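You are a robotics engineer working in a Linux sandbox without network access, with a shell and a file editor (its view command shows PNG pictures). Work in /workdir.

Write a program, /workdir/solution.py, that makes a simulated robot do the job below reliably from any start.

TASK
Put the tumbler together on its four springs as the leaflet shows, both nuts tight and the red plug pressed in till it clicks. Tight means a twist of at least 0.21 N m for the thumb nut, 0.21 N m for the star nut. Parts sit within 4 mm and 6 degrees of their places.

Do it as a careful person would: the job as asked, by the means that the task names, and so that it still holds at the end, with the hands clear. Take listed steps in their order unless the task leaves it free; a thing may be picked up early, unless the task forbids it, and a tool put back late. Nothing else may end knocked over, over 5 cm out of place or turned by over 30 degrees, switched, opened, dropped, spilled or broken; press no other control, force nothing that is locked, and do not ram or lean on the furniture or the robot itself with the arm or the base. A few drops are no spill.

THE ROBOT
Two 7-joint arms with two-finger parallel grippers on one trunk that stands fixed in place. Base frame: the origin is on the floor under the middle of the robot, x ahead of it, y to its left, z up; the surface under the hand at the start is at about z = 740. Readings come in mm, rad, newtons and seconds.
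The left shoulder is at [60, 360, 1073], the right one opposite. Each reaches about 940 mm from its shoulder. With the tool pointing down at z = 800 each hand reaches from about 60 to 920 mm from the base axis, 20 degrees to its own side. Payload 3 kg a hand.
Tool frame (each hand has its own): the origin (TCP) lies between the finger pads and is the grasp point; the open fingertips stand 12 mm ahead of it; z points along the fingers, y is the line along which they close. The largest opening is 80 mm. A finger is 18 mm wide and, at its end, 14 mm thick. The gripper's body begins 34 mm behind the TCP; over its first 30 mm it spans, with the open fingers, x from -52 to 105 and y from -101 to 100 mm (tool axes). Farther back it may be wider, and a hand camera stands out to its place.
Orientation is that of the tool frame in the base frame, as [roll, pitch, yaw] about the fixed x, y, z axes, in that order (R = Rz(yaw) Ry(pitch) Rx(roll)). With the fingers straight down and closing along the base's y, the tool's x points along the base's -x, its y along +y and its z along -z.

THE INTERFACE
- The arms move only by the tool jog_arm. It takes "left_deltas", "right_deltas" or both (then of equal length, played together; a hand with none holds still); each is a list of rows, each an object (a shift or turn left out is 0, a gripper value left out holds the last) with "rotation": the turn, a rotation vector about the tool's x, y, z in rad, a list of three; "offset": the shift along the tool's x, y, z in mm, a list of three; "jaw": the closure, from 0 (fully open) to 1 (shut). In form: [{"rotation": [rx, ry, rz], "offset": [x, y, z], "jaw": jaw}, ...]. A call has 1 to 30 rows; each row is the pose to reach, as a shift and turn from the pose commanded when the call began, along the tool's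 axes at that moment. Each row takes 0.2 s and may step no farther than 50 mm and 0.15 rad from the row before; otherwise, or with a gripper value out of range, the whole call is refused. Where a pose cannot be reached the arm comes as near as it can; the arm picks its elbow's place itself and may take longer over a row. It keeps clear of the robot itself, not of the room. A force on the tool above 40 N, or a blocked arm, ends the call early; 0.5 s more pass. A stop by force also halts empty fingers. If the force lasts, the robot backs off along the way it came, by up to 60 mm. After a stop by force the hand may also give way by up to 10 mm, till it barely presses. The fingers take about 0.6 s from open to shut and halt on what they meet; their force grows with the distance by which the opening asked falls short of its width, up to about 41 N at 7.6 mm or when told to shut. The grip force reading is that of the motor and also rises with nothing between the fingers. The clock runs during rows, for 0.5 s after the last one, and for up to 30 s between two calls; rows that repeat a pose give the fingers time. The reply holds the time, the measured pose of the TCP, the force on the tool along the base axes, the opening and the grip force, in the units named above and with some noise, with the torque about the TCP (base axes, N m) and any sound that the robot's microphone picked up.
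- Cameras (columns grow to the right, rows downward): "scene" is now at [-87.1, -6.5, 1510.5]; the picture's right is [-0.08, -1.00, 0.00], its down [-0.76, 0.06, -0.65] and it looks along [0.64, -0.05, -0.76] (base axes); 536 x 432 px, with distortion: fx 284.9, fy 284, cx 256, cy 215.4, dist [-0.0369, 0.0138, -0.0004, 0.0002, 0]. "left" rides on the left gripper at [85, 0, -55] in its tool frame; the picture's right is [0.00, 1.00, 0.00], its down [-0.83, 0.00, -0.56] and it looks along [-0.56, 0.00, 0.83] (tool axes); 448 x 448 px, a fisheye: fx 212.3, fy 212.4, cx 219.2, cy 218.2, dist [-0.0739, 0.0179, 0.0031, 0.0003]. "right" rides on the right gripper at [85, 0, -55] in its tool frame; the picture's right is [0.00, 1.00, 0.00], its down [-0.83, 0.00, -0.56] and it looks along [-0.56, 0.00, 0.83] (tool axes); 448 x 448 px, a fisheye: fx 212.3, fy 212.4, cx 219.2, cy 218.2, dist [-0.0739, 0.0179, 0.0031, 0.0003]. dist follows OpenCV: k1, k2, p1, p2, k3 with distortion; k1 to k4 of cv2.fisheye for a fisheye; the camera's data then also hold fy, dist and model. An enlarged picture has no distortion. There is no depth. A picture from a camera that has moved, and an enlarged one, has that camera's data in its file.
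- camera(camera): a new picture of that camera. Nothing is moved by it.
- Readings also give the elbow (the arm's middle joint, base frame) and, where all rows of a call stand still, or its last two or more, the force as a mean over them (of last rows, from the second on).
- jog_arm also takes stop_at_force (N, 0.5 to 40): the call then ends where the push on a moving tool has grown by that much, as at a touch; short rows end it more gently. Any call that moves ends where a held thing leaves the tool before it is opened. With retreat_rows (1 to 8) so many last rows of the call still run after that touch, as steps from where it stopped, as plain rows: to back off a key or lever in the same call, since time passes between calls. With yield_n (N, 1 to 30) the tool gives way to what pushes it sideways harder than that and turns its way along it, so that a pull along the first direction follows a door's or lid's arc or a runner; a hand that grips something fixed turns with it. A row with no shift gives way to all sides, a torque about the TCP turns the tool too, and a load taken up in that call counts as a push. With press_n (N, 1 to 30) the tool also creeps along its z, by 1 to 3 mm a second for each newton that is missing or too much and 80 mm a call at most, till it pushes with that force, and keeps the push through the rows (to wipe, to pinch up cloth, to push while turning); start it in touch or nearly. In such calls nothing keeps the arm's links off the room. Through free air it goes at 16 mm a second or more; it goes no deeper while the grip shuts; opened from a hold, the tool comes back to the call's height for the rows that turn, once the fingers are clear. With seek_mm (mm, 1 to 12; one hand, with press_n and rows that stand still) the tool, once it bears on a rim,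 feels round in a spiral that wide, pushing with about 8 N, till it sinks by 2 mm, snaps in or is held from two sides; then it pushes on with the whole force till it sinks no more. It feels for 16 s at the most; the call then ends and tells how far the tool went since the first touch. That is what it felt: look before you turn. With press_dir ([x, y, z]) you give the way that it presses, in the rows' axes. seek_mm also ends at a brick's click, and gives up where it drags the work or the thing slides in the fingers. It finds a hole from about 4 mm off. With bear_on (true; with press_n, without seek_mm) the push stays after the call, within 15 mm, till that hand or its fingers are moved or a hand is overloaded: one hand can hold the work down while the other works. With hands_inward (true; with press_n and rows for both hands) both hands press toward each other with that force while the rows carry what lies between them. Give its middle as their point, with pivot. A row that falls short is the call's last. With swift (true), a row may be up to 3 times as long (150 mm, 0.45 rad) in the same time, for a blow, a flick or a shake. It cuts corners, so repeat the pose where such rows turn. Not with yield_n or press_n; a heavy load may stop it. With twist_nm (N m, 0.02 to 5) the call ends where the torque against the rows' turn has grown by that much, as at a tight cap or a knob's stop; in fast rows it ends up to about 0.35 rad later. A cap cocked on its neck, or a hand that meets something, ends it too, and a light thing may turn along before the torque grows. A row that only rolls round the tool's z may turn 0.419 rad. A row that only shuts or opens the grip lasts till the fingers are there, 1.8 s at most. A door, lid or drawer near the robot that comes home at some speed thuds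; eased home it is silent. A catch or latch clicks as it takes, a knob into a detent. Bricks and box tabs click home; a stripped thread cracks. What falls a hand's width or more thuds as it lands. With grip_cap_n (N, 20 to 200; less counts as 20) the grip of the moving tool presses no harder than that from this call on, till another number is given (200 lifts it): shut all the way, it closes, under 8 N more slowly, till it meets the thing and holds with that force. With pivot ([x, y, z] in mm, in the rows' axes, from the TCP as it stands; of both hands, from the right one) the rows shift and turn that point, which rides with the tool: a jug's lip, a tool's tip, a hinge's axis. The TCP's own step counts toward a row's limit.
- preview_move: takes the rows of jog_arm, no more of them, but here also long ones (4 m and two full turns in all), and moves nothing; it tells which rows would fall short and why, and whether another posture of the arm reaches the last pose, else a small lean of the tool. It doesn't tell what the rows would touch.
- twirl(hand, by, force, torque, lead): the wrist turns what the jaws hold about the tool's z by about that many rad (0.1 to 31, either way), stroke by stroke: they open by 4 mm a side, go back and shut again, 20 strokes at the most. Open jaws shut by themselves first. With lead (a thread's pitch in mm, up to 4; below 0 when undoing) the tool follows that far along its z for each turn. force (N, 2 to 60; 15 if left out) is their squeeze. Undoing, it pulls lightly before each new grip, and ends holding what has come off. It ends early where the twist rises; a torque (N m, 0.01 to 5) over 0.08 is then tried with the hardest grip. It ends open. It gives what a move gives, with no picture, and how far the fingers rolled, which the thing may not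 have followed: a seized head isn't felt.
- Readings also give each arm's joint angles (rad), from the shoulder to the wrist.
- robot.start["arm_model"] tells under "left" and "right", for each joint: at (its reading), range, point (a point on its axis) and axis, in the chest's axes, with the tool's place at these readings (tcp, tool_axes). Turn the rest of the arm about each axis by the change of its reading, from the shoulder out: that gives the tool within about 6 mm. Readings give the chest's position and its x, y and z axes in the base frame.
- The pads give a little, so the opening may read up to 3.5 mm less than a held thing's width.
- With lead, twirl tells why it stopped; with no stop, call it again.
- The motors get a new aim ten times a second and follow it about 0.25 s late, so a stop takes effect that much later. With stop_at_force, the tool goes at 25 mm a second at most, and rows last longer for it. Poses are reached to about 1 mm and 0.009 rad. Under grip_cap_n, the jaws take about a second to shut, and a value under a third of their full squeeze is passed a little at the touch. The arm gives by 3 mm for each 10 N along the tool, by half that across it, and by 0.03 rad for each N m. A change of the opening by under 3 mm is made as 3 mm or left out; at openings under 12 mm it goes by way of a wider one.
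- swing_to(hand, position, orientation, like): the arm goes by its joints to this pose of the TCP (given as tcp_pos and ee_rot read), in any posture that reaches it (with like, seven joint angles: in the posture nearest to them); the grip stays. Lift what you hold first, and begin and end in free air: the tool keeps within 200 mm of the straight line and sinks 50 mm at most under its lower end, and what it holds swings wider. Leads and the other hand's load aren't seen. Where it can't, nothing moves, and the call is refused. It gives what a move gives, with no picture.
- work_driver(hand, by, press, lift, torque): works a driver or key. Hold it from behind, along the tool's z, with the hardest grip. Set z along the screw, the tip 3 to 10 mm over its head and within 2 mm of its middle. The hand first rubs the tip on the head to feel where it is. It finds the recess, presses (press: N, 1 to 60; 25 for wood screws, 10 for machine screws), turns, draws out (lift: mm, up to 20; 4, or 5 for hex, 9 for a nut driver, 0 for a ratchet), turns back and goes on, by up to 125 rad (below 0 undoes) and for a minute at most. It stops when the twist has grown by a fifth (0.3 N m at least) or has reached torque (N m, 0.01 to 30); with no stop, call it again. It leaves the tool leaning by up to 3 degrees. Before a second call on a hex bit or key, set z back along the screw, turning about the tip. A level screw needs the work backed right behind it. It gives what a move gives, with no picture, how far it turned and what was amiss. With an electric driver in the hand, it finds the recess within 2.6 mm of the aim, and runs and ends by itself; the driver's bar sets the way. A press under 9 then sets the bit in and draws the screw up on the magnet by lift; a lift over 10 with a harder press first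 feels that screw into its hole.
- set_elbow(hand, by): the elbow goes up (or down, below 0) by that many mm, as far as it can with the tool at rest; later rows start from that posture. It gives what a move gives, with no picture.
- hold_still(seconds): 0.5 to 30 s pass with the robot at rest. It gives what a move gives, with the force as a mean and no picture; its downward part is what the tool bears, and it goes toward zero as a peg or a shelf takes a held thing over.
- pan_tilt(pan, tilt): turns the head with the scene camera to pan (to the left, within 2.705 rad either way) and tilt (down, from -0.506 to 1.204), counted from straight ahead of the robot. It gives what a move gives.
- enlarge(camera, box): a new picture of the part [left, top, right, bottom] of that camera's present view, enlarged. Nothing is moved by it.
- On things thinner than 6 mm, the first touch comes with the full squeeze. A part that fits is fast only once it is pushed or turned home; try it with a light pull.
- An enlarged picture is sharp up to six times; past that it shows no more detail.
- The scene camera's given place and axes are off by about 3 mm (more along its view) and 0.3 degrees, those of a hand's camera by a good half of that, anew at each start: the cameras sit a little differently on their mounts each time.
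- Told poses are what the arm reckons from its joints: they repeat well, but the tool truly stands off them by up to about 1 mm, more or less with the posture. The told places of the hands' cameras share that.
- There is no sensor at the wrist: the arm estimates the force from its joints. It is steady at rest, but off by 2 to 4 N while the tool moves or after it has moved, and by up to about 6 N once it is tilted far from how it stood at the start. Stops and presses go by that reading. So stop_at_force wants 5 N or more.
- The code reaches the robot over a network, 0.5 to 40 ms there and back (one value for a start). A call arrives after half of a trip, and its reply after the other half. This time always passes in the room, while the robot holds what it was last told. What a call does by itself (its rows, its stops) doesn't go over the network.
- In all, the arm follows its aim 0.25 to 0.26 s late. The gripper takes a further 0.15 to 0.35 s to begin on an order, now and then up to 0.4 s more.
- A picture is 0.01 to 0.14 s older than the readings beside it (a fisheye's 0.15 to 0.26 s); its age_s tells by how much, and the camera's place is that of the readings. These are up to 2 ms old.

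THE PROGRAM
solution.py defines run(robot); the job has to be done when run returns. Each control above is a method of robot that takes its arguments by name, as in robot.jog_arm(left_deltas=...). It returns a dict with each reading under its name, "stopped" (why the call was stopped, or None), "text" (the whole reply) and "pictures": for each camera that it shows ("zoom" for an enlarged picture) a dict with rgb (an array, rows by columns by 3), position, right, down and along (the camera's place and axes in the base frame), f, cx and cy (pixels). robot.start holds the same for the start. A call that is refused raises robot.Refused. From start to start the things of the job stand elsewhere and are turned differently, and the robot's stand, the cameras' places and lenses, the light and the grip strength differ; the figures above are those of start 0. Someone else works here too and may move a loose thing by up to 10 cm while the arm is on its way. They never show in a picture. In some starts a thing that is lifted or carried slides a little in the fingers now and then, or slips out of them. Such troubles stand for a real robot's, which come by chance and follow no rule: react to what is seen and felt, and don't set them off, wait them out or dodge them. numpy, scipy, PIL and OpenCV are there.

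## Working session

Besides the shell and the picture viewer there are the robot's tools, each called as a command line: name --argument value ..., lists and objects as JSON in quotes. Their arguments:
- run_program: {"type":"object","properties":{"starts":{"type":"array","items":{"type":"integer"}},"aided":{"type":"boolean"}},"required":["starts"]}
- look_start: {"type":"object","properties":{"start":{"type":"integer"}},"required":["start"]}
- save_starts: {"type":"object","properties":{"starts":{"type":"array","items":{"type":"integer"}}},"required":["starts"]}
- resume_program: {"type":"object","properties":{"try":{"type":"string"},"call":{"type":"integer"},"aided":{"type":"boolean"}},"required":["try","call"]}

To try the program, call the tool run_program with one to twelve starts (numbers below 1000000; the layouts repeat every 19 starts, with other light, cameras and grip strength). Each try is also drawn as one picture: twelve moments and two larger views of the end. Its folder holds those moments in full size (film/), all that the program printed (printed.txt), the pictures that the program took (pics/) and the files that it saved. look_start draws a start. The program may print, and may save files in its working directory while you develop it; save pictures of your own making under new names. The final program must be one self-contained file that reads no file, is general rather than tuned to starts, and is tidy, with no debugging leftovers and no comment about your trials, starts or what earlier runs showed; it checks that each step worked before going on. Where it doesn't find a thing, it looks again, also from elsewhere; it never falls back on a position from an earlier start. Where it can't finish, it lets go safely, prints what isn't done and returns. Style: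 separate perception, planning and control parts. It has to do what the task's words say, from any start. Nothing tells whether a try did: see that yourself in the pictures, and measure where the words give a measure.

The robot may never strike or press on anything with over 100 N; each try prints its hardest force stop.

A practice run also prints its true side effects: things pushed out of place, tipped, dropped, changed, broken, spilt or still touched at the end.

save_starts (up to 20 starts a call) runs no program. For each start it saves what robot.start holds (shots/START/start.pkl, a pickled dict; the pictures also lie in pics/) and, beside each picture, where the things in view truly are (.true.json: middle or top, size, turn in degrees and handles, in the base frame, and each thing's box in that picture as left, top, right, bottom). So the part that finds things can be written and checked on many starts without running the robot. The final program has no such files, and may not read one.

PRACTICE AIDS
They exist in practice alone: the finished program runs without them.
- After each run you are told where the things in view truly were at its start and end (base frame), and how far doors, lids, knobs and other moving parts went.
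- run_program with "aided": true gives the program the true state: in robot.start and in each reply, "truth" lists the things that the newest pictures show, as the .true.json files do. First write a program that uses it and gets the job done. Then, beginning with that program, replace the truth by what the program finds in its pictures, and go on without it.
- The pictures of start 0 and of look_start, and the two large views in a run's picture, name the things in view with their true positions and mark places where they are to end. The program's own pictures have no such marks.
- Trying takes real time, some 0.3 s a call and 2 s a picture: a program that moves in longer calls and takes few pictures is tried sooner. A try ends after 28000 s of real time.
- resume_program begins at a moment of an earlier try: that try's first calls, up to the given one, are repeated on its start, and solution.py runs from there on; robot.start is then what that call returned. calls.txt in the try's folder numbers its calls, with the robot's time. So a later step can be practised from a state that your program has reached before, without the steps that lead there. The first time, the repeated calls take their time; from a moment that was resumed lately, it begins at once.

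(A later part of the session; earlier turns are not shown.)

```bash
cd /workdir; cat src/d_control.py; cat dev/debug.py; cat dev/build.py
```

```text
# ---------------------------------------------------------------------------------------------
# Control
# ---------------------------------------------------------------------------------------------

TOOL_AXES = np.diag([-1.0, 1.0, -1.0])    # of the robot's tool frame, in the hand's frame
LEVERS = np.array([1, 1, 1, 120, 120, 120])
HOVER = 100.0                             # above a grasp
SWING_HEIGHT = 350.0                      # above the table, for moves that do not keep to a straight line


def eased(demand):
    """Shares of a move, one a row, that start and end softly; demand is its length in full rows."""
    for count in itertools.count(1):
        speeds = np.minimum(np.minimum(np.arange(count), np.arange(count)[::-1]) + 1, 3)
        if speeds.max() / speeds.sum() * demand <= 1:
            return np.cumsum(speeds) / speeds.sum()


class Arm:
    """One arm, with its gripper and its camera."""

    def __init__(self, robot, side):
        self.robot, self.side, self.readings = robot, side, robot.start
        self.aim = self.pose
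        self.lens = robot.start["pictures"][side]
        axes = axes_of(self.aim)
        self.mount = Mount((np.array(self.lens["position"]) - self.aim[:3]) @ axes,
                           np.array([self.lens[name] for name in ("right", "down", "along")]) @ axes)
        self.table_tint = None
        self.inspected = None    # the loose part that it last looked down on, and from where
        self.load = None         # the part in the jaws, with its pose in the hand's frame
        self.first_sight = None  # that pose as the camera saw it at the grasp

    def read(self, name):
        return np.array(self.readings[f"{self.side}_{name}"], float)

    @property
    def pose(self):
        axes = Rotation.from_euler("xyz", self.read("ee_rot")).as_matrix() @ TOOL_AXES
        pose = np.r_[self.read("tcp_pos"), Rotation.from_matrix(axes).as_euler("xyz")]
        pose[5] = nearest_angle(pose[5], yaw_with(self.side, pose, self.read("joint angles")[6]))
        return pose

    @property
    def gap(self):
        return float(self.read("finger_gap"))

    @property
    def hull(self):
        return hand_points(self.gap, self.load)

    def jog(self, rows, **options):
        self.readings = self.robot.jog_arm(**{f"{self.side}_deltas": rows}, **options)

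    def follow(self, path, **options):
        """Goes through the poses, one a row. Tells whether it was stopped."""
        axes = axes_of(self.aim) @ TOOL_AXES
        self.jog([{"offset": ((pose - self.aim)[:3] @ axes).tolist(),
                   "rotation": Rotation.from_matrix(axes.T @ axes_of(pose) @ TOOL_AXES).as_rotvec().tolist()}
                  for pose in path], **options)
        stopped = bool(self.readings["stopped"])
        self.aim = path[-1]
        if stopped or "out of reach" in self.readings["text"]:
            self.resume()
        if self.load is not None and ("left the tool" in str(self.readings["stopped"])
                                      or self.gap < 0.5 * self.load.part.grip_width):
            lost, self.load = self.load, None
            raise Mishap(f"the {lost.part.name} slipped out of the fingers")
        return stopped

    def resume(self):
        """After a move that the robot ended by itself, the aim is the measured pose where they truly differ."""
        self.aim = np.where(np.abs(self.pose - self.aim) < [1.2, 1.2, 0, 0.012, 0.012, 0.012], self.aim, self.pose)

    def move(self, goal, step=45.0, **options):
        """Goes straight to the goal by at most step a row. Tells whether it was stopped."""
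        def demand(end):
            return max(np.linalg.norm((end - self.aim)[:3]) / step, np.linalg.norm((end - self.aim)[3:]) / 0.13)

        calls = int(np.ceil(max(demand(goal) / 27, np.linalg.norm((goal - self.aim)[3:]) / 2.9, 1)))
        for end in np.linspace(self.aim, goal, 1 + calls)[1:]:
            path = [within_reach(self.side, self.aim + share * (end - self.aim)) for share in eased(demand(end))]
            if self.follow(path[:30], **options):
                return True
        return False

    def go(self, goal):
        """Moves through free air and checks that it arrived."""
        if np.abs((goal - self.aim) * LEVERS).max() < 0.2:
            return
        for limit in (1.5, 1.5, 5.0):
            if self.move(goal, 45.0 if self.load is None else 35.0):
                raise Mishap(f"the {self.side} hand met something: {self.readings['stopped']}")
            miss = self.pose - self.aim
            if np.abs(miss * LEVERS).max() < limit and np.abs((within_reach(self.side, goal) - self.aim) * LEVERS).max() < 1:
                return
            self.aim = self.aim + 0.7 * miss
        raise Mishap(f"the {self.side} hand cannot get where it should")

    def travel(self, relief, goal):
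        """Goes up, across and down to the goal, with room for the forearm to sink on to the work below it."""
        if abs(self.read("joint angles")[2]) > (0.9 if self.load is None else 2.0):
            self.straighten(relief.table)
        z = cruise_height(relief, self.side, self.aim, goal, self.hull)
        self.go(at_height(self.aim, z))
        self.go(at_height(goal, z))
        swivel = swivel_of(self.side, self.pose, self.read("elbow"))
        if abs(swivel) > SWIVEL and relief.arm_room(self.side, raised(goal, -HOVER)[None], 14, [swivel]) < 0:
            self.straighten(relief.table)
        self.go(goal)

    def straighten(self, table):
        """Brings the elbow back on top. Left alone it drifts round till the shoulder is at its stop."""
        self.move(at_height(self.aim, max(self.aim[2], table + SWING_HEIGHT)))
        self.swing(self.aim, elbow_up(self.side, self.aim, self.read("joint angles")))

    def swing(self, goal, like):
        turn = Rotation.from_matrix(axes_of(goal) @ TOOL_AXES).as_euler("xyz")
        try:
            self.readings = self.robot.swing_to(hand=self.side, position=goal[:3].tolist(), orientation=turn.tolist(),
                                                like=like)
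            self.aim = goal
        except self.robot.Refused:
            self.readings = self.robot.set_elbow(hand=self.side, by=200)
        self.resume()

    def settle(self, goal):
        """Comes down to the goal, always the same way, till the load or TCP stands right above its place."""
        point = np.zeros(3) if self.load is None else self.load.pose[:3]
        aim = goal.copy()
        for _ in range(3):
            self.go(aim + pose_at(-2, -2, 10))
            self.follow([aim + pose_at(-1, -1, 5), aim, aim])
            miss = (place(self.pose, point) - place(goal, point))[:2]
            if np.linalg.norm(miss) < 0.4:
                break
            aim = aim - 0.6 * pose_at(*miss)

    def lower(self, z, step=2.5, force=6.0):
        """Feels its way down to z and gives the height reached. A second try sorts out a false touch."""
        goal = at_height(self.aim, z)
        for _ in range(3):
            before = self.pose[2]
            if not self.move(goal, step, stop_at_force=force) or self.pose[2] < z + 2.5 or before - self.pose[2] < 1:
                break
        return self.pose[2]

    def open(self, gap):
        self.load = None
        self.jog([{"jaw": float(np.clip(1 - gap / WIDEST_OPENING, 0, 1))}])

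    def squeeze(self, force):
        self.jog([{"jaw": 1.0}], grip_cap_n=force)

    def twirl(self, by, torque):
        """Turns the nut between the jaws. Gives the turn and whether the twist ended it."""
        self.readings = self.robot.twirl(hand=self.side, by=by, force=15, torque=torque)
        self.resume()
        return abs(self.readings.get("fingers rolled", 0.0)), bool(self.readings["stopped"])

    def rest(self):
        self.readings = self.robot.hold_still(seconds=0.5)

    def look_round(self):
        self.rest()
        return View(self.robot.camera(camera=self.side)["pictures"][self.side], self.pose, self.mount)

    def look_at(self, centre, radius):
        """An enlarged view of what lies within the radius of this point."""
        self.rest()
        whole = View(self.lens, self.pose, self.mount)
        middle = np.array([self.lens["cx"], self.lens["cy"]])
        pixel = whole.project(centre[:3])
        half = np.clip(radius * whole.scale(centre[:3]), 38, 125)
        while np.linalg.norm(np.abs(pixel - middle) + half) > 205:
            pixel = middle + 0.95 * (pixel - middle)
        box = np.round(np.r_[pixel - half, pixel + half]).astype(int).tolist()
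        return View(self.robot.enlarge(camera=self.side, box=box)["pictures"]["zoom"], self.pose, self.mount)


# ======================= development only =======================
import pickle, sys, time, traceback
np.set_printoptions(precision=2, suppress=True, linewidth=220)
STOP_AFTER = 99
NAMES = {'tumbler base': 'base', 'coil spring': 'spring', 'shaker plate': 'plate', 'tumbler bowl': 'bowl', 'tumbler lid': 'lid', 'filler plug': 'plug'}
class Dbg:
    n = 0; truth = []; recs = []; log = None; t0 = time.time(); tiles = []; job = None; last = None; surveys = []
def L(*a):
    print(f'#{Dbg.n}', *a, file=Dbg.log, flush=True)
def caller(skip=('fit', 'locate', 'fit_', 'call', 'jog', 'follow', 'move', 'go', 'travel', 'rest', 'w', '<listcomp>', 'locate_')):
    f = sys._getframe(2); out = []
    while f and len(out) < 3:
        if f.f_code.co_name not in skip: out.append(f.f_code.co_name)
        f = f.f_back
    return out
class Proxy:
    def __init__(s, robot): s.robot = robot; s.start = robot.start; s.Refused = robot.Refused
    def __getattr__(s, name):
        def call(**k):
            r = getattr(s.robot, name)(**k); Dbg.n += 1
            if 'truth' in r and name in ('camera', 'enlarge'):
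                Dbg.truth = [dict(t, name=NAMES.get(t['name'], t['name'])) for t in r['truth'] if 'centre' in t]
            if name in ('jog_arm', 'twirl', 'swing_to', 'set_elbow'):
                h = k.get('hand') or ('left' if 'left_deltas' in k else 'right'); Dbg.last = r
                keys = ('clock', 'left_', 'right_', 'chest', 'head', 'left joints', 'right joints', 'stops so far')
                ex = ' | '.join(l for l in r['text'].split('\n') if l and not l.startswith(keys)).replace("the force on the tool changed by as much as was asked; the commanded pose now lies on the row's line, as far along as the tool got", "TOUCH")
                L('  .', '<'.join(caller()), h[0], f"t={r['clock']:.0f}", r[h + '_tcp_pos'], np.array(r[h + '_ee_rot']), 'q', np.array(r[h + '_joint angles'])[[0, 1, 2, 6]], 'F', r[h + '_force'], 'Tz', r[h + '_torque'][2], 'gap', r[h + '_finger_gap'], ex)
                if 'left the tool' in ex: L('SLIP', '<'.join(caller()), r[h + '_tcp_pos'])
                if 'out of reach' in ex or 'short' in ex: L('SHORT', ex[:200])
            return r
        return call
def ename(edges):
    for k, v in globals().items():
        if isinstance(v, Part) and any(e in v.edges for e in edges): return k
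        if k.endswith(('_EDGES', '_UNDERSIDE')) and any(e in v for e in edges): return k
def overlay(view, edges, pose, text, size=300):
    im = view.picture['rgb']; k = size / im.shape[0]
    im = cv2.resize(im, None, fx=k, fy=k, interpolation=cv2.INTER_AREA).copy()
    for u in (view.project(trace(edges, pose, view.origin)[0]) + .5) * k - .5:
        if abs(u).max() < 1e4: cv2.circle(im, (int(u[0] * 8), int(u[1] * 8)), 5, (0, 255, 0), -1, cv2.LINE_AA, 3)
    cv2.putText(im, text, (2, 12), 0, .42, (255, 255, 0), 1, cv2.LINE_AA)
    return im[:size, :size]
_fit = fit
def fit(views, edges, guess, span, *a, **k):
    pose, score = _fit(views, edges, guess, span, *a, **k)
    v = views[0]; c = caller()
    if v.picture.get('model') != 'fisheye' and c[0] != 'calibrate':
        n = ename(edges); part = globals()[n]; tr = ''
        if isinstance(part, Part):
            w = pose if v.hand.any() else compose(next(a for a in Dbg.job.arms.values() if a.load).pose, pose)
            T = [t for t in Dbg.truth if t['name'] == part.name]
            if T:
                t = min(T, key=lambda t: apart(t['centre'], w)); mid = place(w, [0, 0, part.height / 2])
                tr = f"err {mid - t['centre']} yaw {np.degrees(w[5]):.0f}/{t['yaw']:.0f} tilt {t['tilt']}"
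                if not v.hand.any(): tr += f" inhand {place(invert(next(a for a in Dbg.job.arms.values() if a.load).pose), t['centre'])}"
        L('FIT', n, '<'.join(c), pose, 'd', pose - guess, f's={score:.2f}', tr)
        Dbg.recs.append(dict(n=Dbg.n, name=n, by=c, pic=v.picture, hand=v.hand, mount=(v.mount.origin, v.mount.axes), guess=np.array(guess), span=span, pose=pose.copy(), score=score, truth=Dbg.truth, held=[(a.pose, a.load.pose.copy(), a.gap) for a in Dbg.job.arms.values() if a.load]))
        tile = overlay(v, edges, pose, f'{Dbg.n} {n} {c[0]} {score:.2f}')
        if Dbg.tiles and Dbg.tiles[-1][0] == Dbg.n: Dbg.tiles.pop()
        Dbg.tiles.append((Dbg.n, tile))
    return pose, score
_tint = tint_error
def tint_error(view, part, pose, tint):
    e = _tint(view, part, pose, tint)
    if caller()[0] == 'inspect': L('TINT', part.name, f'{e:.2f}')
    return e
def wrap(cls, name, after=None):
    f = getattr(cls, name)
    def w(self, *a, **k):
        L('>>', name, *[x.name if isinstance(x, Part) else x.side if isinstance(x, Arm) else (x.part.name, x.pose) if isinstance(x, Thing) else '' for x in a], f'real {time.time() - Dbg.t0:.0f}')
        try: r = f(self, *a, **k)
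        except Mishap as m: L('MISHAP', name, m); raise
        if after: after(self, r, *a)
        return r
    setattr(cls, name, w)
def after_survey(job, r, *a):
    w = job.world; L('base', w.base, ' '.join(f'{t.part.name[:5]}({t.pose[0]:.0f},{t.pose[1]:.0f})' for t in w.loose))
    Dbg.surveys.append(dict(views=[(v.picture, v.hand, v.mount.origin, v.mount.axes) for v in job.survey_views[0]], table=w.table, base=w.base.copy(), clutter=w.clutter, loose=[(t.part.name, t.pose.copy()) for t in w.loose], n=Dbg.n))
class Enough(Exception): pass
def after_fit(job, r):
    L('STATE', ' '.join(f"{t['name']}:{t['centre']}/{t['yaw']:.0f}/{t['tilt']}" for t in Dbg.truth if t['centre'][2] > 775 and apart(t['centre'], job.world.base) < 70))
    if job.world.done >= STOP_AFTER: raise Enough
wrap(Job, 'survey', after_survey); wrap(Job, 'fit_next', after_fit)
wrap(Job, 'calibrate', lambda job, r, arm: L('mount', arm.mount.origin, 'base', job.world.base, 'table', job.world.table))
for _n in ('pick', 'put_aside', 'insert', 'tighten', 'shift'): wrap(Job, _n)
def after_base(job, r):
    L('BASE', job.world.base, np.degrees(job.world.base[5]), [(t['centre'], t['yaw']) for t in Dbg.truth if t['name'] == 'base'])
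    if STOP_AFTER == 0: raise Enough
wrap(Job, 'measure_base', after_base)
_init = Job.__init__
def _i(self, robot): _init(self, robot); Dbg.job = self
Job.__init__ = _i
_run = run
def run(robot):
    Dbg.log = open('log.txt', 'w'); Dbg.t0 = time.time()
    try: _run(Proxy(robot))
    except Enough: print('enough')
    except Exception: L(traceback.format_exc()); print(traceback.format_exc()[-700:])
    print(f'calls {Dbg.n} real {time.time() - Dbg.t0:.0f} fitted {Dbg.job.world.done}')
    pickle.dump(dict(recs=Dbg.recs, surveys=Dbg.surveys), open('dbg.pkl', 'wb'))
    T = [t for _, t in Dbg.tiles]
    for i in range(0, len(T), 24):
        t = T[i:i + 24]; t += [np.zeros_like(t[0])] * (-len(t) % 6)
        cv2.imwrite(f'fits{i // 24}.jpg', np.vstack([np.hstack(t[j:j + 6]) for j in range(0, len(t), 6)])[..., ::-1], [1, 92])
import glob,sys
src=''.join(open(f).read() for f in sorted(glob.glob('/workdir/src/*.py')))
open('/workdir/dev/sol.py','w').write(src)
if len(sys.argv)>1:
    extra='' if sys.argv[1]=='final' else ''.join('\n\n'+open(f'/workdir/dev/{n}.py').read() for n in sys.argv[1:])
    open('/workdir/solution.py','w').write(src.rstrip('\n')+'\n'+extra)
```

```bash
cd /workdir; cat src/e_job.py
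```

```text
# ---------------------------------------------------------------------------------------------
# The job
# ---------------------------------------------------------------------------------------------

NOMINAL_TABLE = 740.0
PLAIN = 0.33             # the least score of a part that is really there
EASY = 6.5               # the highest cost of a grasp that leaves room to spare
SURVEY_SHIFTS = ((0, 0), (-50, 90), (-50, -90))
SEARCH = [np.zeros(2)] + [reach * heading(k * np.pi / 3 + reach) for reach in (1.3, 2.6) for k in (0, 3, 1, 4, 2, 5)]
NUT_TURNS = 6.0
WRENCH_HEIGHT = {THUMB_NUT: 21.7, STAR_NUT: 22.0}    # of the TCP above the nut's seat, clear of the rod's tip
TIGHT = 0.33             # N m; a little more, and the plate starts to lift out of the springs


class Job:
    def __init__(self, robot):
        self.arms = {side: Arm(robot, side) for side in SIDES}
        self.world = World(NOMINAL_TABLE)
        self.doubted = []
        self.survey_views = None

    def run(self):
        self.retry("find the base", self.measure_base, look_first=True)
        for step in STEPS:
            self.retry(f"fit the {step.part.name}", self.fit_next)

    def retry(self, aim, action, look_first=False):
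        for attempt in range(6):
            try:
                if attempt or look_first:
                    self.empty_hands()
                    self.survey(SURVEY_SHIFTS[attempt // 2])
                return action()
            except Mishap as mishap:
                print(f"While trying to {aim}: {mishap}.")
        raise Failure(f"could not {aim}")

    # Sharing the room between the arms

    def park(self, arm):
        spot = pose_at(560, 560 * SIDES[arm.side], self.world.table + 360)
        if apart(arm.aim, spot) > 1:
            arm.travel(self.world.relief(), spot + pose_at(yaw=np.clip(arm.aim[5], -1.2, 1.2)))

    def other(self, arm):
        return next(other for other in self.arms.values() if other is not arm)

    def send(self, arm, goal):
        self.park(self.other(arm))
        arm.travel(self.world.relief(), goal)

    def nearest_arm(self, pose):
        return self.arms[min(SIDES, key=lambda side: stretch(side, pose_at(*pose[:3])))]

    def fitters(self):
        """The sides whose arms reach the top of the tumbler."""
        return [side for side in SIDES if stretch(side, pose_at(*self.world.base[:2], self.world.table + 270)) < 700]

    def empty_hands(self):
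        for arm in self.arms.values():
            if arm.load is not None:
                self.put_aside(arm)

    # Looking

    def survey(self, shift=(0, 0)):
        """Maps the table from four places and finds the parts that are still loose."""
        world, views = self.world, []
        for arm in self.arms.values():
            arm.move(at_height(arm.aim, max(arm.aim[2], world.table + 330)))
            arm.open(WIDEST_OPENING)
        for side, arm in self.arms.items():
            for x, yaw in ((480, 0), (730, -SIDES[side] * np.pi)):
                self.send(arm, pose_at(x + shift[0], 190 * SIDES[side] - 40 + shift[1], world.table + 330, yaw=yaw))
                views.append(arm.look_round())
            arm.table_tint = table_tint(views[-2], world.table)
        tints = [table_tint(view, world.table) for view in views]
        self.survey_views = views, tints
        heights = carve(views, tints, world.table)
        cover = world.cover()
        wanted = [(cover.part, world.table + cover.pose[2])] + [(step.part, world.table) for step in STEPS[world.done:]]
        tumbler, *loose = identify(views, tints, footprints(heights), wanted, self.doubted)
        if world.base is None:
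            if tumbler is None:
                raise Mishap("the base is not to be seen")
            world.base = tumbler.pose
        elif tumbler is not None and apart(tumbler.pose, world.base) > 15:
            world.base[:2] = tumbler.pose[:2]
        world.loose = [thing for thing in loose if thing is not None]
        for thing in [Thing(BASE, world.base), *world.loose]:
            erase(heights, thing)
        world.clutter = heights
        self.refine_base()

    def refine_base(self):
        """Corrects the base's pose by a close look at the widest part on top."""
        world = self.world
        cover = world.on_base(world.cover())
        view = self.look_down_on(self.nearest_arm(cover.pose), raised(cover.pose, cover.part.bulk[0][1] + 12), 90)
        pose, score = locate([view], cover.part, cover.pose, 18)
        if score < PLAIN and not world.done:
            world.base = None
            raise Mishap("the base is not where it was seen")
        if score >= PLAIN and apart(pose, world.base) > 1:
            world.base[:2] = pose[:2]
            world.base[5] = pose[5] if cover.part is BASE else world.base[5]

    def look_down_on(self, arm, centre, radius):
        """A view from straight above, in which a round part shows without bias."""
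        self.send(arm, plan_view(self.world.relief(), arm.side, arm.aim, centre, max(115, 1.9 * radius), arm.hull,
                                 arm.mount))
        return arm.look_at(centre, radius)

    def measure_base(self):
        """Finds the table's height by touch, calibrates both cameras on the pegs and reads the label."""
        world = self.world
        arm, top = self.nearest_arm(world.base), world.table + BASE.height
        arm.squeeze(20)
        self.send(arm, pose_at(*world.base[:2], top + 45, yaw=arm.aim[5]))
        touch = arm.lower(top, step=1.5) - 12
        arm.go(at_height(arm.aim, top + 45))
        if abs(touch - top) > 10:
            raise Mishap("the base is not under the hand")
        world.table = world.base[2] = touch - BASE.height
        world.base = self.calibrate(arm)
        self.calibrate(self.other(arm))
        self.survey()
        world.base[5] = filler_side(*self.survey_views, world.base)

    def calibrate(self, arm):
        """Finds where the arm's camera truly sits. Gives the base's pose as it sees it."""
        world, views = self.world, []
        arm.open(WIDEST_OPENING)
        wrist_angles = np.linspace(WRIST_RANGE[0] + 0.45, WRIST_RANGE[1] - 0.45, 4)
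        for height, angles in ((205, wrist_angles[::-1]), (115, wrist_angles)):
            for angle in angles:
                pose = pose_at(*world.base[:2], world.table + height, yaw=yaw_with(arm.side, world.base, angle))
                pose[:2] -= max(0, stretch(arm.side, pose) - 690) * heading(bearing(arm.side, pose))
                self.send(arm, pose)
                views.append(arm.look_at(raised(world.base, PEG_TOP), 62))
        solved = calibrate(views, world.base)
        if solved is None:
            world.base = None
            raise Mishap(f"the {arm.side} camera does not see the pegs")
        arm.mount, base = solved
        return base

    # Picking up and putting aside

    def best_grasp(self, sides, thing, ways, stage=0):
        goal = self.world.base if thing.part is LID and ways == UPRIGHT else None
        return plan_grasp(self.world.relief(thing, stage), thing, ways, {s: self.arms[s].aim[5] for s in sides}, goal)

    def clear_the_way(self):
        """Moves those loose parts that the next step would put out of the hands' reach."""
        for thing in list(self.world.loose):
            def cost(stage):
                return self.best_grasp(SIDES, thing, ways_for(thing.part), stage).cost

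            turn, done = TURN_OF[thing.part], self.world.done
            if done < turn and cost(turn) > EASY and min(cost(turn), cost(done + 1)) > cost(done) + 1:
                self.shift(thing)

    def shift(self, thing):
        """Takes a part in whatever way there is room for, and puts it where it can be taken upright."""
        side = self.best_grasp(SIDES, thing, ways_for(thing.part)).side
        if side is None:
            raise Mishap(f"no hand can get at the {thing.part.name}")
        self.pick(self.arms[side], thing, ways_for(thing.part))
        return self.put_aside(self.arms[side])

    def fetch(self, part):
        """Takes the part upright with an arm that can fit it, and gives that arm."""
        things = [thing for thing in self.world.loose if thing.part is part]
        if not things:
            raise Mishap(f"the {part.name} is not to be seen")
        thing = min(things, key=lambda thing: self.best_grasp(SIDES, thing, ways_for(part)).cost)
        for _ in range(3):
            self.inspect(thing)
            grasp = self.best_grasp(self.fitters(), thing, UPRIGHT)
            if grasp.cost < EASY:
                self.pick(self.arms[grasp.side], thing, UPRIGHT)
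                return self.arms[grasp.side]
            thing = self.shift(thing)
        raise Mishap(f"the {part.name} cannot be taken upright")

    def inspect(self, thing, arm=None):
        """Measures a loose part's pose from straight above, unless that hand has just done so."""
        part = thing.part
        arm = arm or self.arms[self.best_grasp(SIDES, thing, ways_for(part)).side or self.nearest_arm(thing.pose).side]
        if arm.inspected == (thing, arm.aim.tobytes()):
            return
        view = self.look_down_on(arm, raised(thing.pose, part.bulk[0][1]), part.radius + 20)
        pose, score = locate([view], part, thing.pose, 12)
        if score < PLAIN or tint_error(view, part, pose, arm.table_tint) > 2:
            self.doubted.append(thing)
            raise Mishap(f"the {part.name} is not where it was seen")
        thing.pose, arm.inspected = pose, (thing, arm.aim.tobytes())

    def pick(self, arm, thing, ways):
        part = thing.part
        self.inspect(thing, arm)
        grasp = self.best_grasp([arm.side], thing, ways)
        if grasp.side is None:
            raise Mishap(f"the {arm.side} hand cannot get at the {part.name}")
        arm.open(grasp.opening)
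        self.send(arm, raised(grasp.pose, HOVER))
        view = arm.look_at(raised(thing.pose, part.bulk[0][1]), part.radius + 18)
        again, score = locate([view], part, thing.pose, 10)
        if score < PLAIN - 0.1 or apart(again, thing.pose) > 5:
            raise Mishap(f"the {part.name} has been moved")
        if arm.lower(grasp.pose[2] + 14, step=5, force=8) < grasp.pose[2] + 17:
            arm.settle(raised(grasp.pose, 4))
            arm.lower(grasp.pose[2], force=8)
        blocked = arm.pose[2] > grasp.pose[2] + 2.5
        if not blocked:
            arm.squeeze(part.squeeze)
        if blocked or not -4.5 < arm.gap - part.grip_width < 2.5:
            arm.open(grasp.opening)
            arm.go(raised(grasp.pose, HOVER))
            raise Mishap(f"the fingers missed the {part.name}")
        self.world.loose.remove(thing)
        arm.load = Thing(part, compose(invert(arm.pose), thing.pose))
        arm.load.pose[1] = part.grip_aside * np.sign(arm.load.pose[1]) + part.grip_z * -np.sin(arm.pose[3])
        arm.first_sight = self.sight_load(arm, arm.load.pose)
        arm.go(raised(arm.aim, 25))

    def sight_load(self, arm, guess):
        """The pose of the load in the hand's frame, as the hand's camera sees it."""
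        part = arm.load.part
        view = arm.look_at(compose(arm.pose, raised(arm.load.pose, part.bulk[0][1])), part.radius + 12)
        return fit([View(view.picture, pose_at(), arm.mount)], part.edges, guess, pose_at(3, 0, 3, pitch=0.1))[0]

    def check_load(self, arm):
        """Allows for a slide of the load in the fingers."""
        sight = self.sight_load(arm, arm.first_sight)
        slide = sight - arm.first_sight

    def put_aside(self, arm):
        load = arm.load
        goal = plan_parking(self.world, arm.side, arm.aim, load, self.fitters())
        self.send(arm, raised(goal, 25))
        self.check_load(arm)
        arm.lower(goal[2] - 1)
        thing = Thing(load.part, pose_at(*place(arm.pose, load.pose[:3])[:2], self.world.table,
                                         yaw=arm.pose[5] + load.pose[5]))
        self.let_go(arm)
        self.world.loose.append(thing)
        return thing

    def let_go(self, arm):
        arm.open(max(arm.gap + 12, 24))
        arm.go(raised(arm.aim, HOVER))

    # Fitting

    def fit_next(self):
        world = self.world
        part = STEPS[world.done].part
        ways_to_fit = {SPRING: self.fit_spring, PLATE: self.fit_plate, THUMB_NUT: self.fit_nut,
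                       STAR_NUT: self.fit_nut, PLUG: self.fit_plug}
        self.clear_the_way()
        arm = self.fetch(part)
        seat = ways_to_fit.get(part, self.fit_on_rod)(arm, world.on_base(STEPS[world.done]).pose)
        self.confirm(arm, Thing(part, seat))
        world.done += 1

    def confirm(self, arm, thing):
        """Checks by a slanting view, in which a wrong height shows too, that the part sits in its place."""
        part = thing.part
        view = arm.look_at(raised(thing.pose, part.bulk[0][1]), part.radius + 15)
        pose, score = locate([view], part, thing.pose, 6)
        if score < PLAIN - 0.1 or apart(pose, thing.pose) > 4:
            raise Mishap(f"the {part.name} does not sit in its place")

    def aim_at(self, arm, edges, pose, z, name):
        """The true pose of a peg, rod or hole whose rim is z above the given pose."""
        view = self.look_down_on(arm, raised(pose, z), 20)
        pose, score = fit([view], edges, pose, pose_at(6, 6), coarse=0.5)
        if score < PLAIN:
            raise Mishap(f"the {name} is not where it was")
        return pose

    def insert(self, arm, seat, meets, ends, play=2.0, across=None):
        """Lowers the load over its seat, from where its foot meets the rim to where it ends."""
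        for shift in SEARCH:
            self.check_load(arm)
            hand = plan_mounting(arm.side, arm.aim, arm.load, seat, across) + pose_at(*shift)
            above_foot = hand[2] - seat[2]
            self.send(arm, at_height(hand, meets + above_foot + 30))
            arm.settle(at_height(hand, meets + above_foot + 4))
            if arm.lower(ends + above_foot - 1) < ends + above_foot + play:
                return
            arm.go(at_height(arm.aim, meets + above_foot + 30))
        raise Mishap(f"the {arm.load.part.name} does not go on")

    def fit_spring(self, arm, seat):
        peg = self.aim_at(arm, PEG.edges, at_height(seat, self.world.table), PEG_TOP, "peg")
        seat = at_height(peg, seat[2])
        self.insert(arm, seat, peg[2] + PEG_TOP, seat[2])
        self.let_go(arm)
        return seat

    def fit_plate(self, arm, seat):
        world = self.world
        self.find_plate_pegs(arm)
        view = self.look_down_on(arm, world.base + pose_at(*-40 * heading(arm.aim[5]), BASE.height), 110)
        base, score = fit([view], BASE.edges[:1], world.base, pose_at(6, 6))
        if score < PLAIN - 0.1 or apart(base, world.base) > 4.5:
            raise Mishap("the base is not where it was")
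        self.insert(arm, seat, world.table + BASE.height + SPRING.height, seat[2])
        self.let_go(arm)
        return seat

    def find_plate_pegs(self, arm):
        """The pegs are under the plate, so the other hand looks at it from below."""
        world, watcher, sign = self.world, self.other(arm), SIDES[arm.side]
        shown = pose_at(540, 60 * sign, world.table + 340, yaw=-sign * np.pi / 2)
        self.send(arm, shown)
        watcher.open(WIDEST_OPENING)
        spot = pose_at(540, -74 * sign, world.table + 190, pitch=np.radians(-50), yaw=sign * np.pi / 2)
        watcher.travel(world.relief(), raised(spot, world.relief().lift_needed(watcher.side, spot[None], watcher.hull)[0]))
        turns = []
        for turn in (0.0, 0.35, 0.7):
            arm.go(shown + pose_at(yaw=sign * turn))
            plate = compose(arm.pose, arm.load.pose)
            view = watcher.look_at(plate, 70)
            plate = fit([view], PLATE_UNDERSIDE[:1], plate, pose_at(4, 4, 4))[0]
            plate = fit([view], PLATE_UNDERSIDE[1:], plate, pose_at(yaw=np.pi / 4))[0]
            turns.append(nearest_angle(plate[5] - arm.pose[5], turns[0] if turns else 0.0, np.pi / 2))
        arm.go(shown)
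        watcher.go(watcher.aim - pose_at(y=60 * sign))
        self.park(watcher)
        if np.median(np.abs(turns - np.median(turns))) > 0.025:
            raise Mishap("the plate's pegs cannot be made out")
        arm.load.pose[5] = np.median(turns)

    def over_rod(self, arm, seat):
        """Finds the rod. Gives the seat right under its tip, and the tip's height."""
        plate = self.world.on_base(STEPS[TURN_OF[PLATE]]).pose
        plate = self.aim_at(arm, ROD_EDGES, plate, ROD_TOP, "rod")
        return at_height(plate, seat[2]), plate[2] + ROD_TOP

    def fit_on_rod(self, arm, seat):
        """Lowers the part as far as the palm clears the rod; it slides the rest of the way."""
        seat, tip = self.over_rod(arm, seat)
        self.insert(arm, seat, tip, max(seat[2], tip - 31.5 + arm.load.pose[2]))
        self.let_go(arm)
        return seat

    def fit_nut(self, arm, seat):
        seat, tip = self.over_rod(arm, seat)
        nut = arm.load.part
        self.insert(arm, seat, tip, seat[2] + 4, play=5)
        arm.open(nut.grip_width + 10)
        arm.go(at_height(arm.aim, seat[2] + WRENCH_HEIGHT[nut]))
        turned = 0.0
        while turned < 2 * np.pi * (NUT_TURNS + 4):
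            rolled, resisted = arm.twirl(np.clip(2 * np.pi * (NUT_TURNS + 0.3) - turned, 4, 20), 0.25)
            turned += max(rolled, 1.0)
            if (resisted or turned > 2 * np.pi * NUT_TURNS) and self.tighten(arm, nut, seat):
                arm.go(raised(arm.aim, HOVER))
                return seat
        arm.go(raised(arm.aim, HOVER))
        raise Failure(f"the {nut.name} does not get tight")

    def tighten(self, arm, nut, seat):
        """Turns in small steps with the hardest grip, and tells whether the twist reached TIGHT.

        Each move leaves another error in the twist's reading, so readings are averaged.
        """
        def nudge():
            arm.follow([arm.aim - pose_at(yaw=0.02)] * 2)
            return arm.read("torque")[2], arm.read("force")[2]

        arm.open(nut.grip_width + 14)
        arm.go(pose_at(*seat[:2], seat[2] + WRENCH_HEIGHT[nut], yaw=arm.aim[5] if wrist_allows(
            arm.side, arm.aim - pose_at(yaw=1.2)) else arm.aim[5] + 1.3))
        idle = np.mean([nudge() for _ in range(8)], 0)
        arm.squeeze(200)
        felt, tight = [], False
        while not tight and len(felt) < 45:
            felt.append(nudge() - idle)
            twist, lift = np.mean(felt[-10:], 0)[0], np.mean(felt[-4:], 0)[1]
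            tight = len(felt) >= 12 and (twist > TIGHT or twist > 0.75 * TIGHT and lift > 2.5)
        arm.follow([arm.aim + pose_at(yaw=0.04)] * 2)
        arm.open(nut.grip_width + 14)
        return tight

    def fit_plug(self, arm, seat):
        lid = self.world.on_base(STEPS[TURN_OF[LID]]).pose
        hole = self.aim_at(arm, FILLER_EDGES, at_height(seat, lid[2]), 9.5, "filler hole")
        seat = at_height(hole, seat[2])
        self.insert(arm, seat, seat[2] + 6, seat[2] + 1, across=lid[5])
        touch, idle = arm.aim, arm.read("force")[2]
        clicked = "snap" in str(arm.readings.get("heard"))
        while not clicked and arm.read("force")[2] - idle < 32 and touch[2] - arm.aim[2] < 16:
            stopped = arm.follow([raised(arm.aim, -1.2)] * 2)
            clicked = any(sound in str(arm.readings.get("heard")) for sound in ("snap", "click"))
            if stopped:
                break
        arm.move(at_height(touch, arm.pose[2]), step=4)
        if not clicked:
            arm.go(raised(touch, 40))
            raise Mishap("the plug does not click")
        self.let_go(arm)
        return seat

    def finish(self):
        """Puts down what the hands still hold and takes them clear."""
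        try:
            self.empty_hands()
            for arm in self.arms.values():
                self.park(arm)
        except (Failure, Mishap) as trouble:
            print(f"The hands could not be cleared: {trouble}.")


def run(robot):
    job = Job(robot)
    try:
        job.run()
    except (Failure, robot.Refused) as trouble:
        print(f"Stopped: {trouble}. Not fitted: {', '.join(step.part.name for step in STEPS[job.world.done:])}.")
    else:
        print("The tumbler is put together.")
    job.finish()
```

```bash
cd /workdir; cat /tmp/d1.py; cat dev/p3.py; cat dev/sv.py; cat dev/ed.py; ls runs | tail -15; ls /tmp/*.py
```

```text
import sys; sys.path.insert(0,'/workdir/dev')
from sv import *
def shots():
    out=[]
    for d in sorted(glob.glob('/workdir/runs/030*')):
        for s in dbg(0,d)['shots']:
            s['V']=views(s); s['start']=d[-2:]; out.append(s)
    return sorted(out,key=lambda s:(s['truth']['name'],s['truth']['tilt']))
if __name__=='__main__':
    S=shots(); print([(i,s['truth']['name'][:5],s['truth']['tilt']) for i,s in enumerate(S)]); print(S[0]['truth'])
    def row(s):
        ims=[cv2.resize(v.picture['rgb'],(300,300),interpolation=cv2.INTER_AREA) for v in s['V']]; im=np.hstack(ims).copy()
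        cv2.putText(im,f"{s['start']} {s['truth']['name']} {s['truth']['tilt']}",(3,14),0,.5,(255,255,0),1); return im
    seen={}; R=[]
    for s in S:
        k=(s['truth']['name'],s['truth']['tilt']); seen[k]=seen.get(k,0)+1
        if seen[k]<=(2 if k[0] in('spring',) else 1): R.append(row(s))
    R+=[R[0]*0]*(len(R)%2)
    cv2.imwrite('/tmp/a.png',np.vstack([np.hstack(R[i:i+2]) for i in range(0,len(R),2)])[...,::-1])
def run(robot):
    Dbg.log = open('log.txt', 'w'); Dbg.t0 = time.time()
    rng = np.random.default_rng(int(robot.start['left_tcp_pos'][0] * 10)); pitched = rng.random() < 0.6
    robot = Proxy(robot); job = Job(robot); shots = []; out = []; drops = []
    try:
        job.retry("find the base", job.measure_base, look_first=True)
        w = job.world
        order = [t for t in w.loose if t.part is SPRING][:2] + [t for t in w.loose if t.part.radius < 40 and t.part is not SPRING] + [t for t in w.loose if t.part in (LID, BOWL, PLATE)][::-1]
        for thing in order:
            part = thing.part
            try:
                side = job.best_grasp(SIDES, thing, ways_for(part)).side
                if side is None: continue
                arm = job.arms[side]; job.pick(arm, thing, ways_for(part))
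                h = rng.uniform(90, 200); load = arm.load
                if pitched:
                    goal = plan_parking(w, side, arm.aim, load, job.fitters()); job.send(arm, raised(goal, h))
                    if part.radius < 40:
                        p = arm.aim.copy(); p[4] = rng.uniform(0.7, 1.5); arm.move(p)
                    at = place(arm.pose, load.pose[:3]); arm.open(arm.gap + 20)
                else:
                    at = place(arm.pose, load.pose[:3]); arm.go(raised(arm.aim, h - 90)); arm.load = None
                    ax = axes_of(arm.aim) @ TOOL_AXES
                    arm.jog([dict(offset=(np.array([0, 0, z]) @ ax).tolist(), jaw=float(np.clip(1 - (arm.gap + 20) / 80, 0, 1))) for z in (15, 40, 70, 100, 125, 140)]); arm.aim = raised(arm.aim, 140)
                arm.robot.hold_still(seconds=3.0)
                arm.go(pose_at(*arm.aim[:2], max(arm.aim[2], 1020), yaw=arm.aim[5])); arm.open(80); arm.look_round()
                known = [t.pose for t in w.loose if t.part is part]
                T = [t for t in Dbg.truth if t['name'] == part.name and all(apart(t['centre'], k) > 8 for k in known + [d[1] for d in drops if d[0] == part.name])]
                if not T: out.append(f'{part.name[:5]} gone'); continue
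                t = min(T, key=lambda t: apart(t['centre'], at)); c = np.array(t['centre']); drops.append((part.name, c))
                out.append(f"{part.name[:5]} {t['tilt']}/{apart(c, at):.0f}")
                w.clutter[distances_from(c) < part.radius + 12] = max(20, 2 * (c[2] - 740))
                if t['tilt'] > 10 and 330 < c[0] < 850:
                    a = job.nearest_arm(c); r = part.radius + 22
                    v = [job.look_down_on(a, pose_at(*c), r)]
                    for turn in (0, 1.3 if wrist_allows(a.side, a.aim + pose_at(yaw=1.3)) else -1.3):
                        job.send(a, pose_at(*c[:2], c[2] + (100 if part.radius < 40 else 150), yaw=a.aim[5] + turn)); v.append(a.look_at(pose_at(*c), r))
                    shots.append(dict(truth=t, views=[(x.picture, x.hand, x.mount.origin, x.mount.axes) for x in v], tint=a.table_tint, table=w.table))
            except (Mishap, Failure) as m:
                out.append(f'{part.name[:5]}: {m}')
                for a in job.arms.values(): a.load = None
        job.survey()
    except Exception: print(traceback.format_exc()[-500:])
    print('pitched' if pitched else 'plain', '; '.join(out))
    pickle.dump(dict(recs=[], surveys=Dbg.surveys, shots=shots, drops=drops, mounts={s: (a.mount.origin, a.mount.axes) for s, a in job.arms.items()}, base=job.world.base, table=job.world.table), open('dbg.pkl', 'wb'))
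# offline access to surveys saved by the debug layer
import sys,glob,pickle,json,time
sys.path.insert(0,'/workdir/dev')
from sol import *
import sol
np.set_printoptions(precision=2, suppress=True, linewidth=220)
NAMES = {'tumbler base': 'base', 'coil spring': 'spring', 'shaker plate': 'plate', 'tumbler bowl': 'bowl', 'tumbler lid': 'lid', 'filler plug': 'plug'}
def rundir(s): return sorted(glob.glob(f'/workdir/runs/*_start{s}'))[-1]
def dbg(s,d=None): return pickle.load(open((d or rundir(s))+'/dbg.pkl','rb'))
def views(S): return [View(p,h,Mount(o,a)) for p,h,o,a in S['views']]
def truth(s):
    import ld
    return [(NAMES.get(t['name'],t['name']),np.array(t['centre']),t.get('yaw')) for t in ld.truth(s%19)]
def check(s,found):
    T=truth(s); out=[]; worst=0
    used=set()
    for n,p in found:
        c=[(apart(p,c),i) for i,(m,c,_) in enumerate(T) if m==n]
        d,i=min(c)
        if d>10: out.append(f'FALSE {n} {p[:2].round()}')
        else: used.add(i); worst=max(worst,d)
    out+=[f'MISS {n} {c[:2]}' for i,(n,c,_) in enumerate(T) if i not in used]
    return round(worst,1),out
STARTS=[19,20]+list(range(22,38))
def sub(f,a,b,n=1):
    f='/workdir/'+f; s=open(f).read(); assert s.count(a)>=1,(f,a); open(f,'w').write(s.replace(a,b) if n==0 else s.replace(a,b,n))
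def between(f,a,b,new):
    f='/workdir/'+f; s=open(f).read(); i=s.index(a); j=s.index(b,i); open(f,'w').write(s[:i]+new+s[j:])
029_start54
029_start55
029_start56
029_start57
029_start58
030_start39
030_start42
030_start43
030_start44
030_start46
030_start48
030_start51
030_start53
030_start55
030_start58
/tmp/d1.py
/tmp/d2.py
/tmp/e_job_old.py
/tmp/k1.py
/tmp/k2.py
/tmp/lay.py
/tmp/probe.py
/tmp/t.py
/tmp/t1.py
/tmp/t10.py
/tmp/t11.py
/tmp/t2.py
/tmp/t3.py
/tmp/t4.py
/tmp/t5.py
/tmp/t6.py
/tmp/t7.py
/tmp/t8.py
/tmp/t9.py
/tmp/v.py
```

```bash
cd /workdir; python dev/build.py; python /tmp/d1.py; cat /tmp/d2.py
```

```text
[(0, 'clamp', 180), (1, 'clamp', 180), (2, 'clamp', 180), (3, 'clamp', 180), (4, 'plug', 49), (5, 'plug', 49), (6, 'plug', 49), (7, 'plug', 90), (8, 'plug', 180), (9, 'plug', 180), (10, 'rubbe', 90), (11, 'rubbe', 180), (12, 'sprin', 90), (13, 'sprin', 90), (14, 'sprin', 90), (15, 'sprin', 90), (16, 'sprin', 90), (17, 'sprin', 90), (18, 'star ', 180), (19, 'star ', 180), (20, 'thumb', 90), (21, 'thumb', 180), (22, 'thumb', 180)]
{'name': 'clamp washer', 'centre': [666.0, -228.0, 745.0], 'size': [32.0, 32.0, 9.0], 'yaw': -128.0, 'tilt': 180, 'foot_top_z': [740.0, 749.0]}
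import sys; sys.path.insert(0,'/workdir/dev')
from sv import *
R=dbg(0,'/workdir/runs/029_start54')['recs']
r=[x for x in R if x['name']=='BOWL' and x['n']>735]; print([(x['n'],x['by']) for x in r])
r0=[x for x in R if x['name']=='BOWL' and x['n']<735]
ims=[cv2.resize(x['pic']['rgb'],(600,600)) for x in (r[0],r0[0],r0[3])]
cv2.imwrite('/tmp/a.png',np.hstack(ims)[...,::-1])
```

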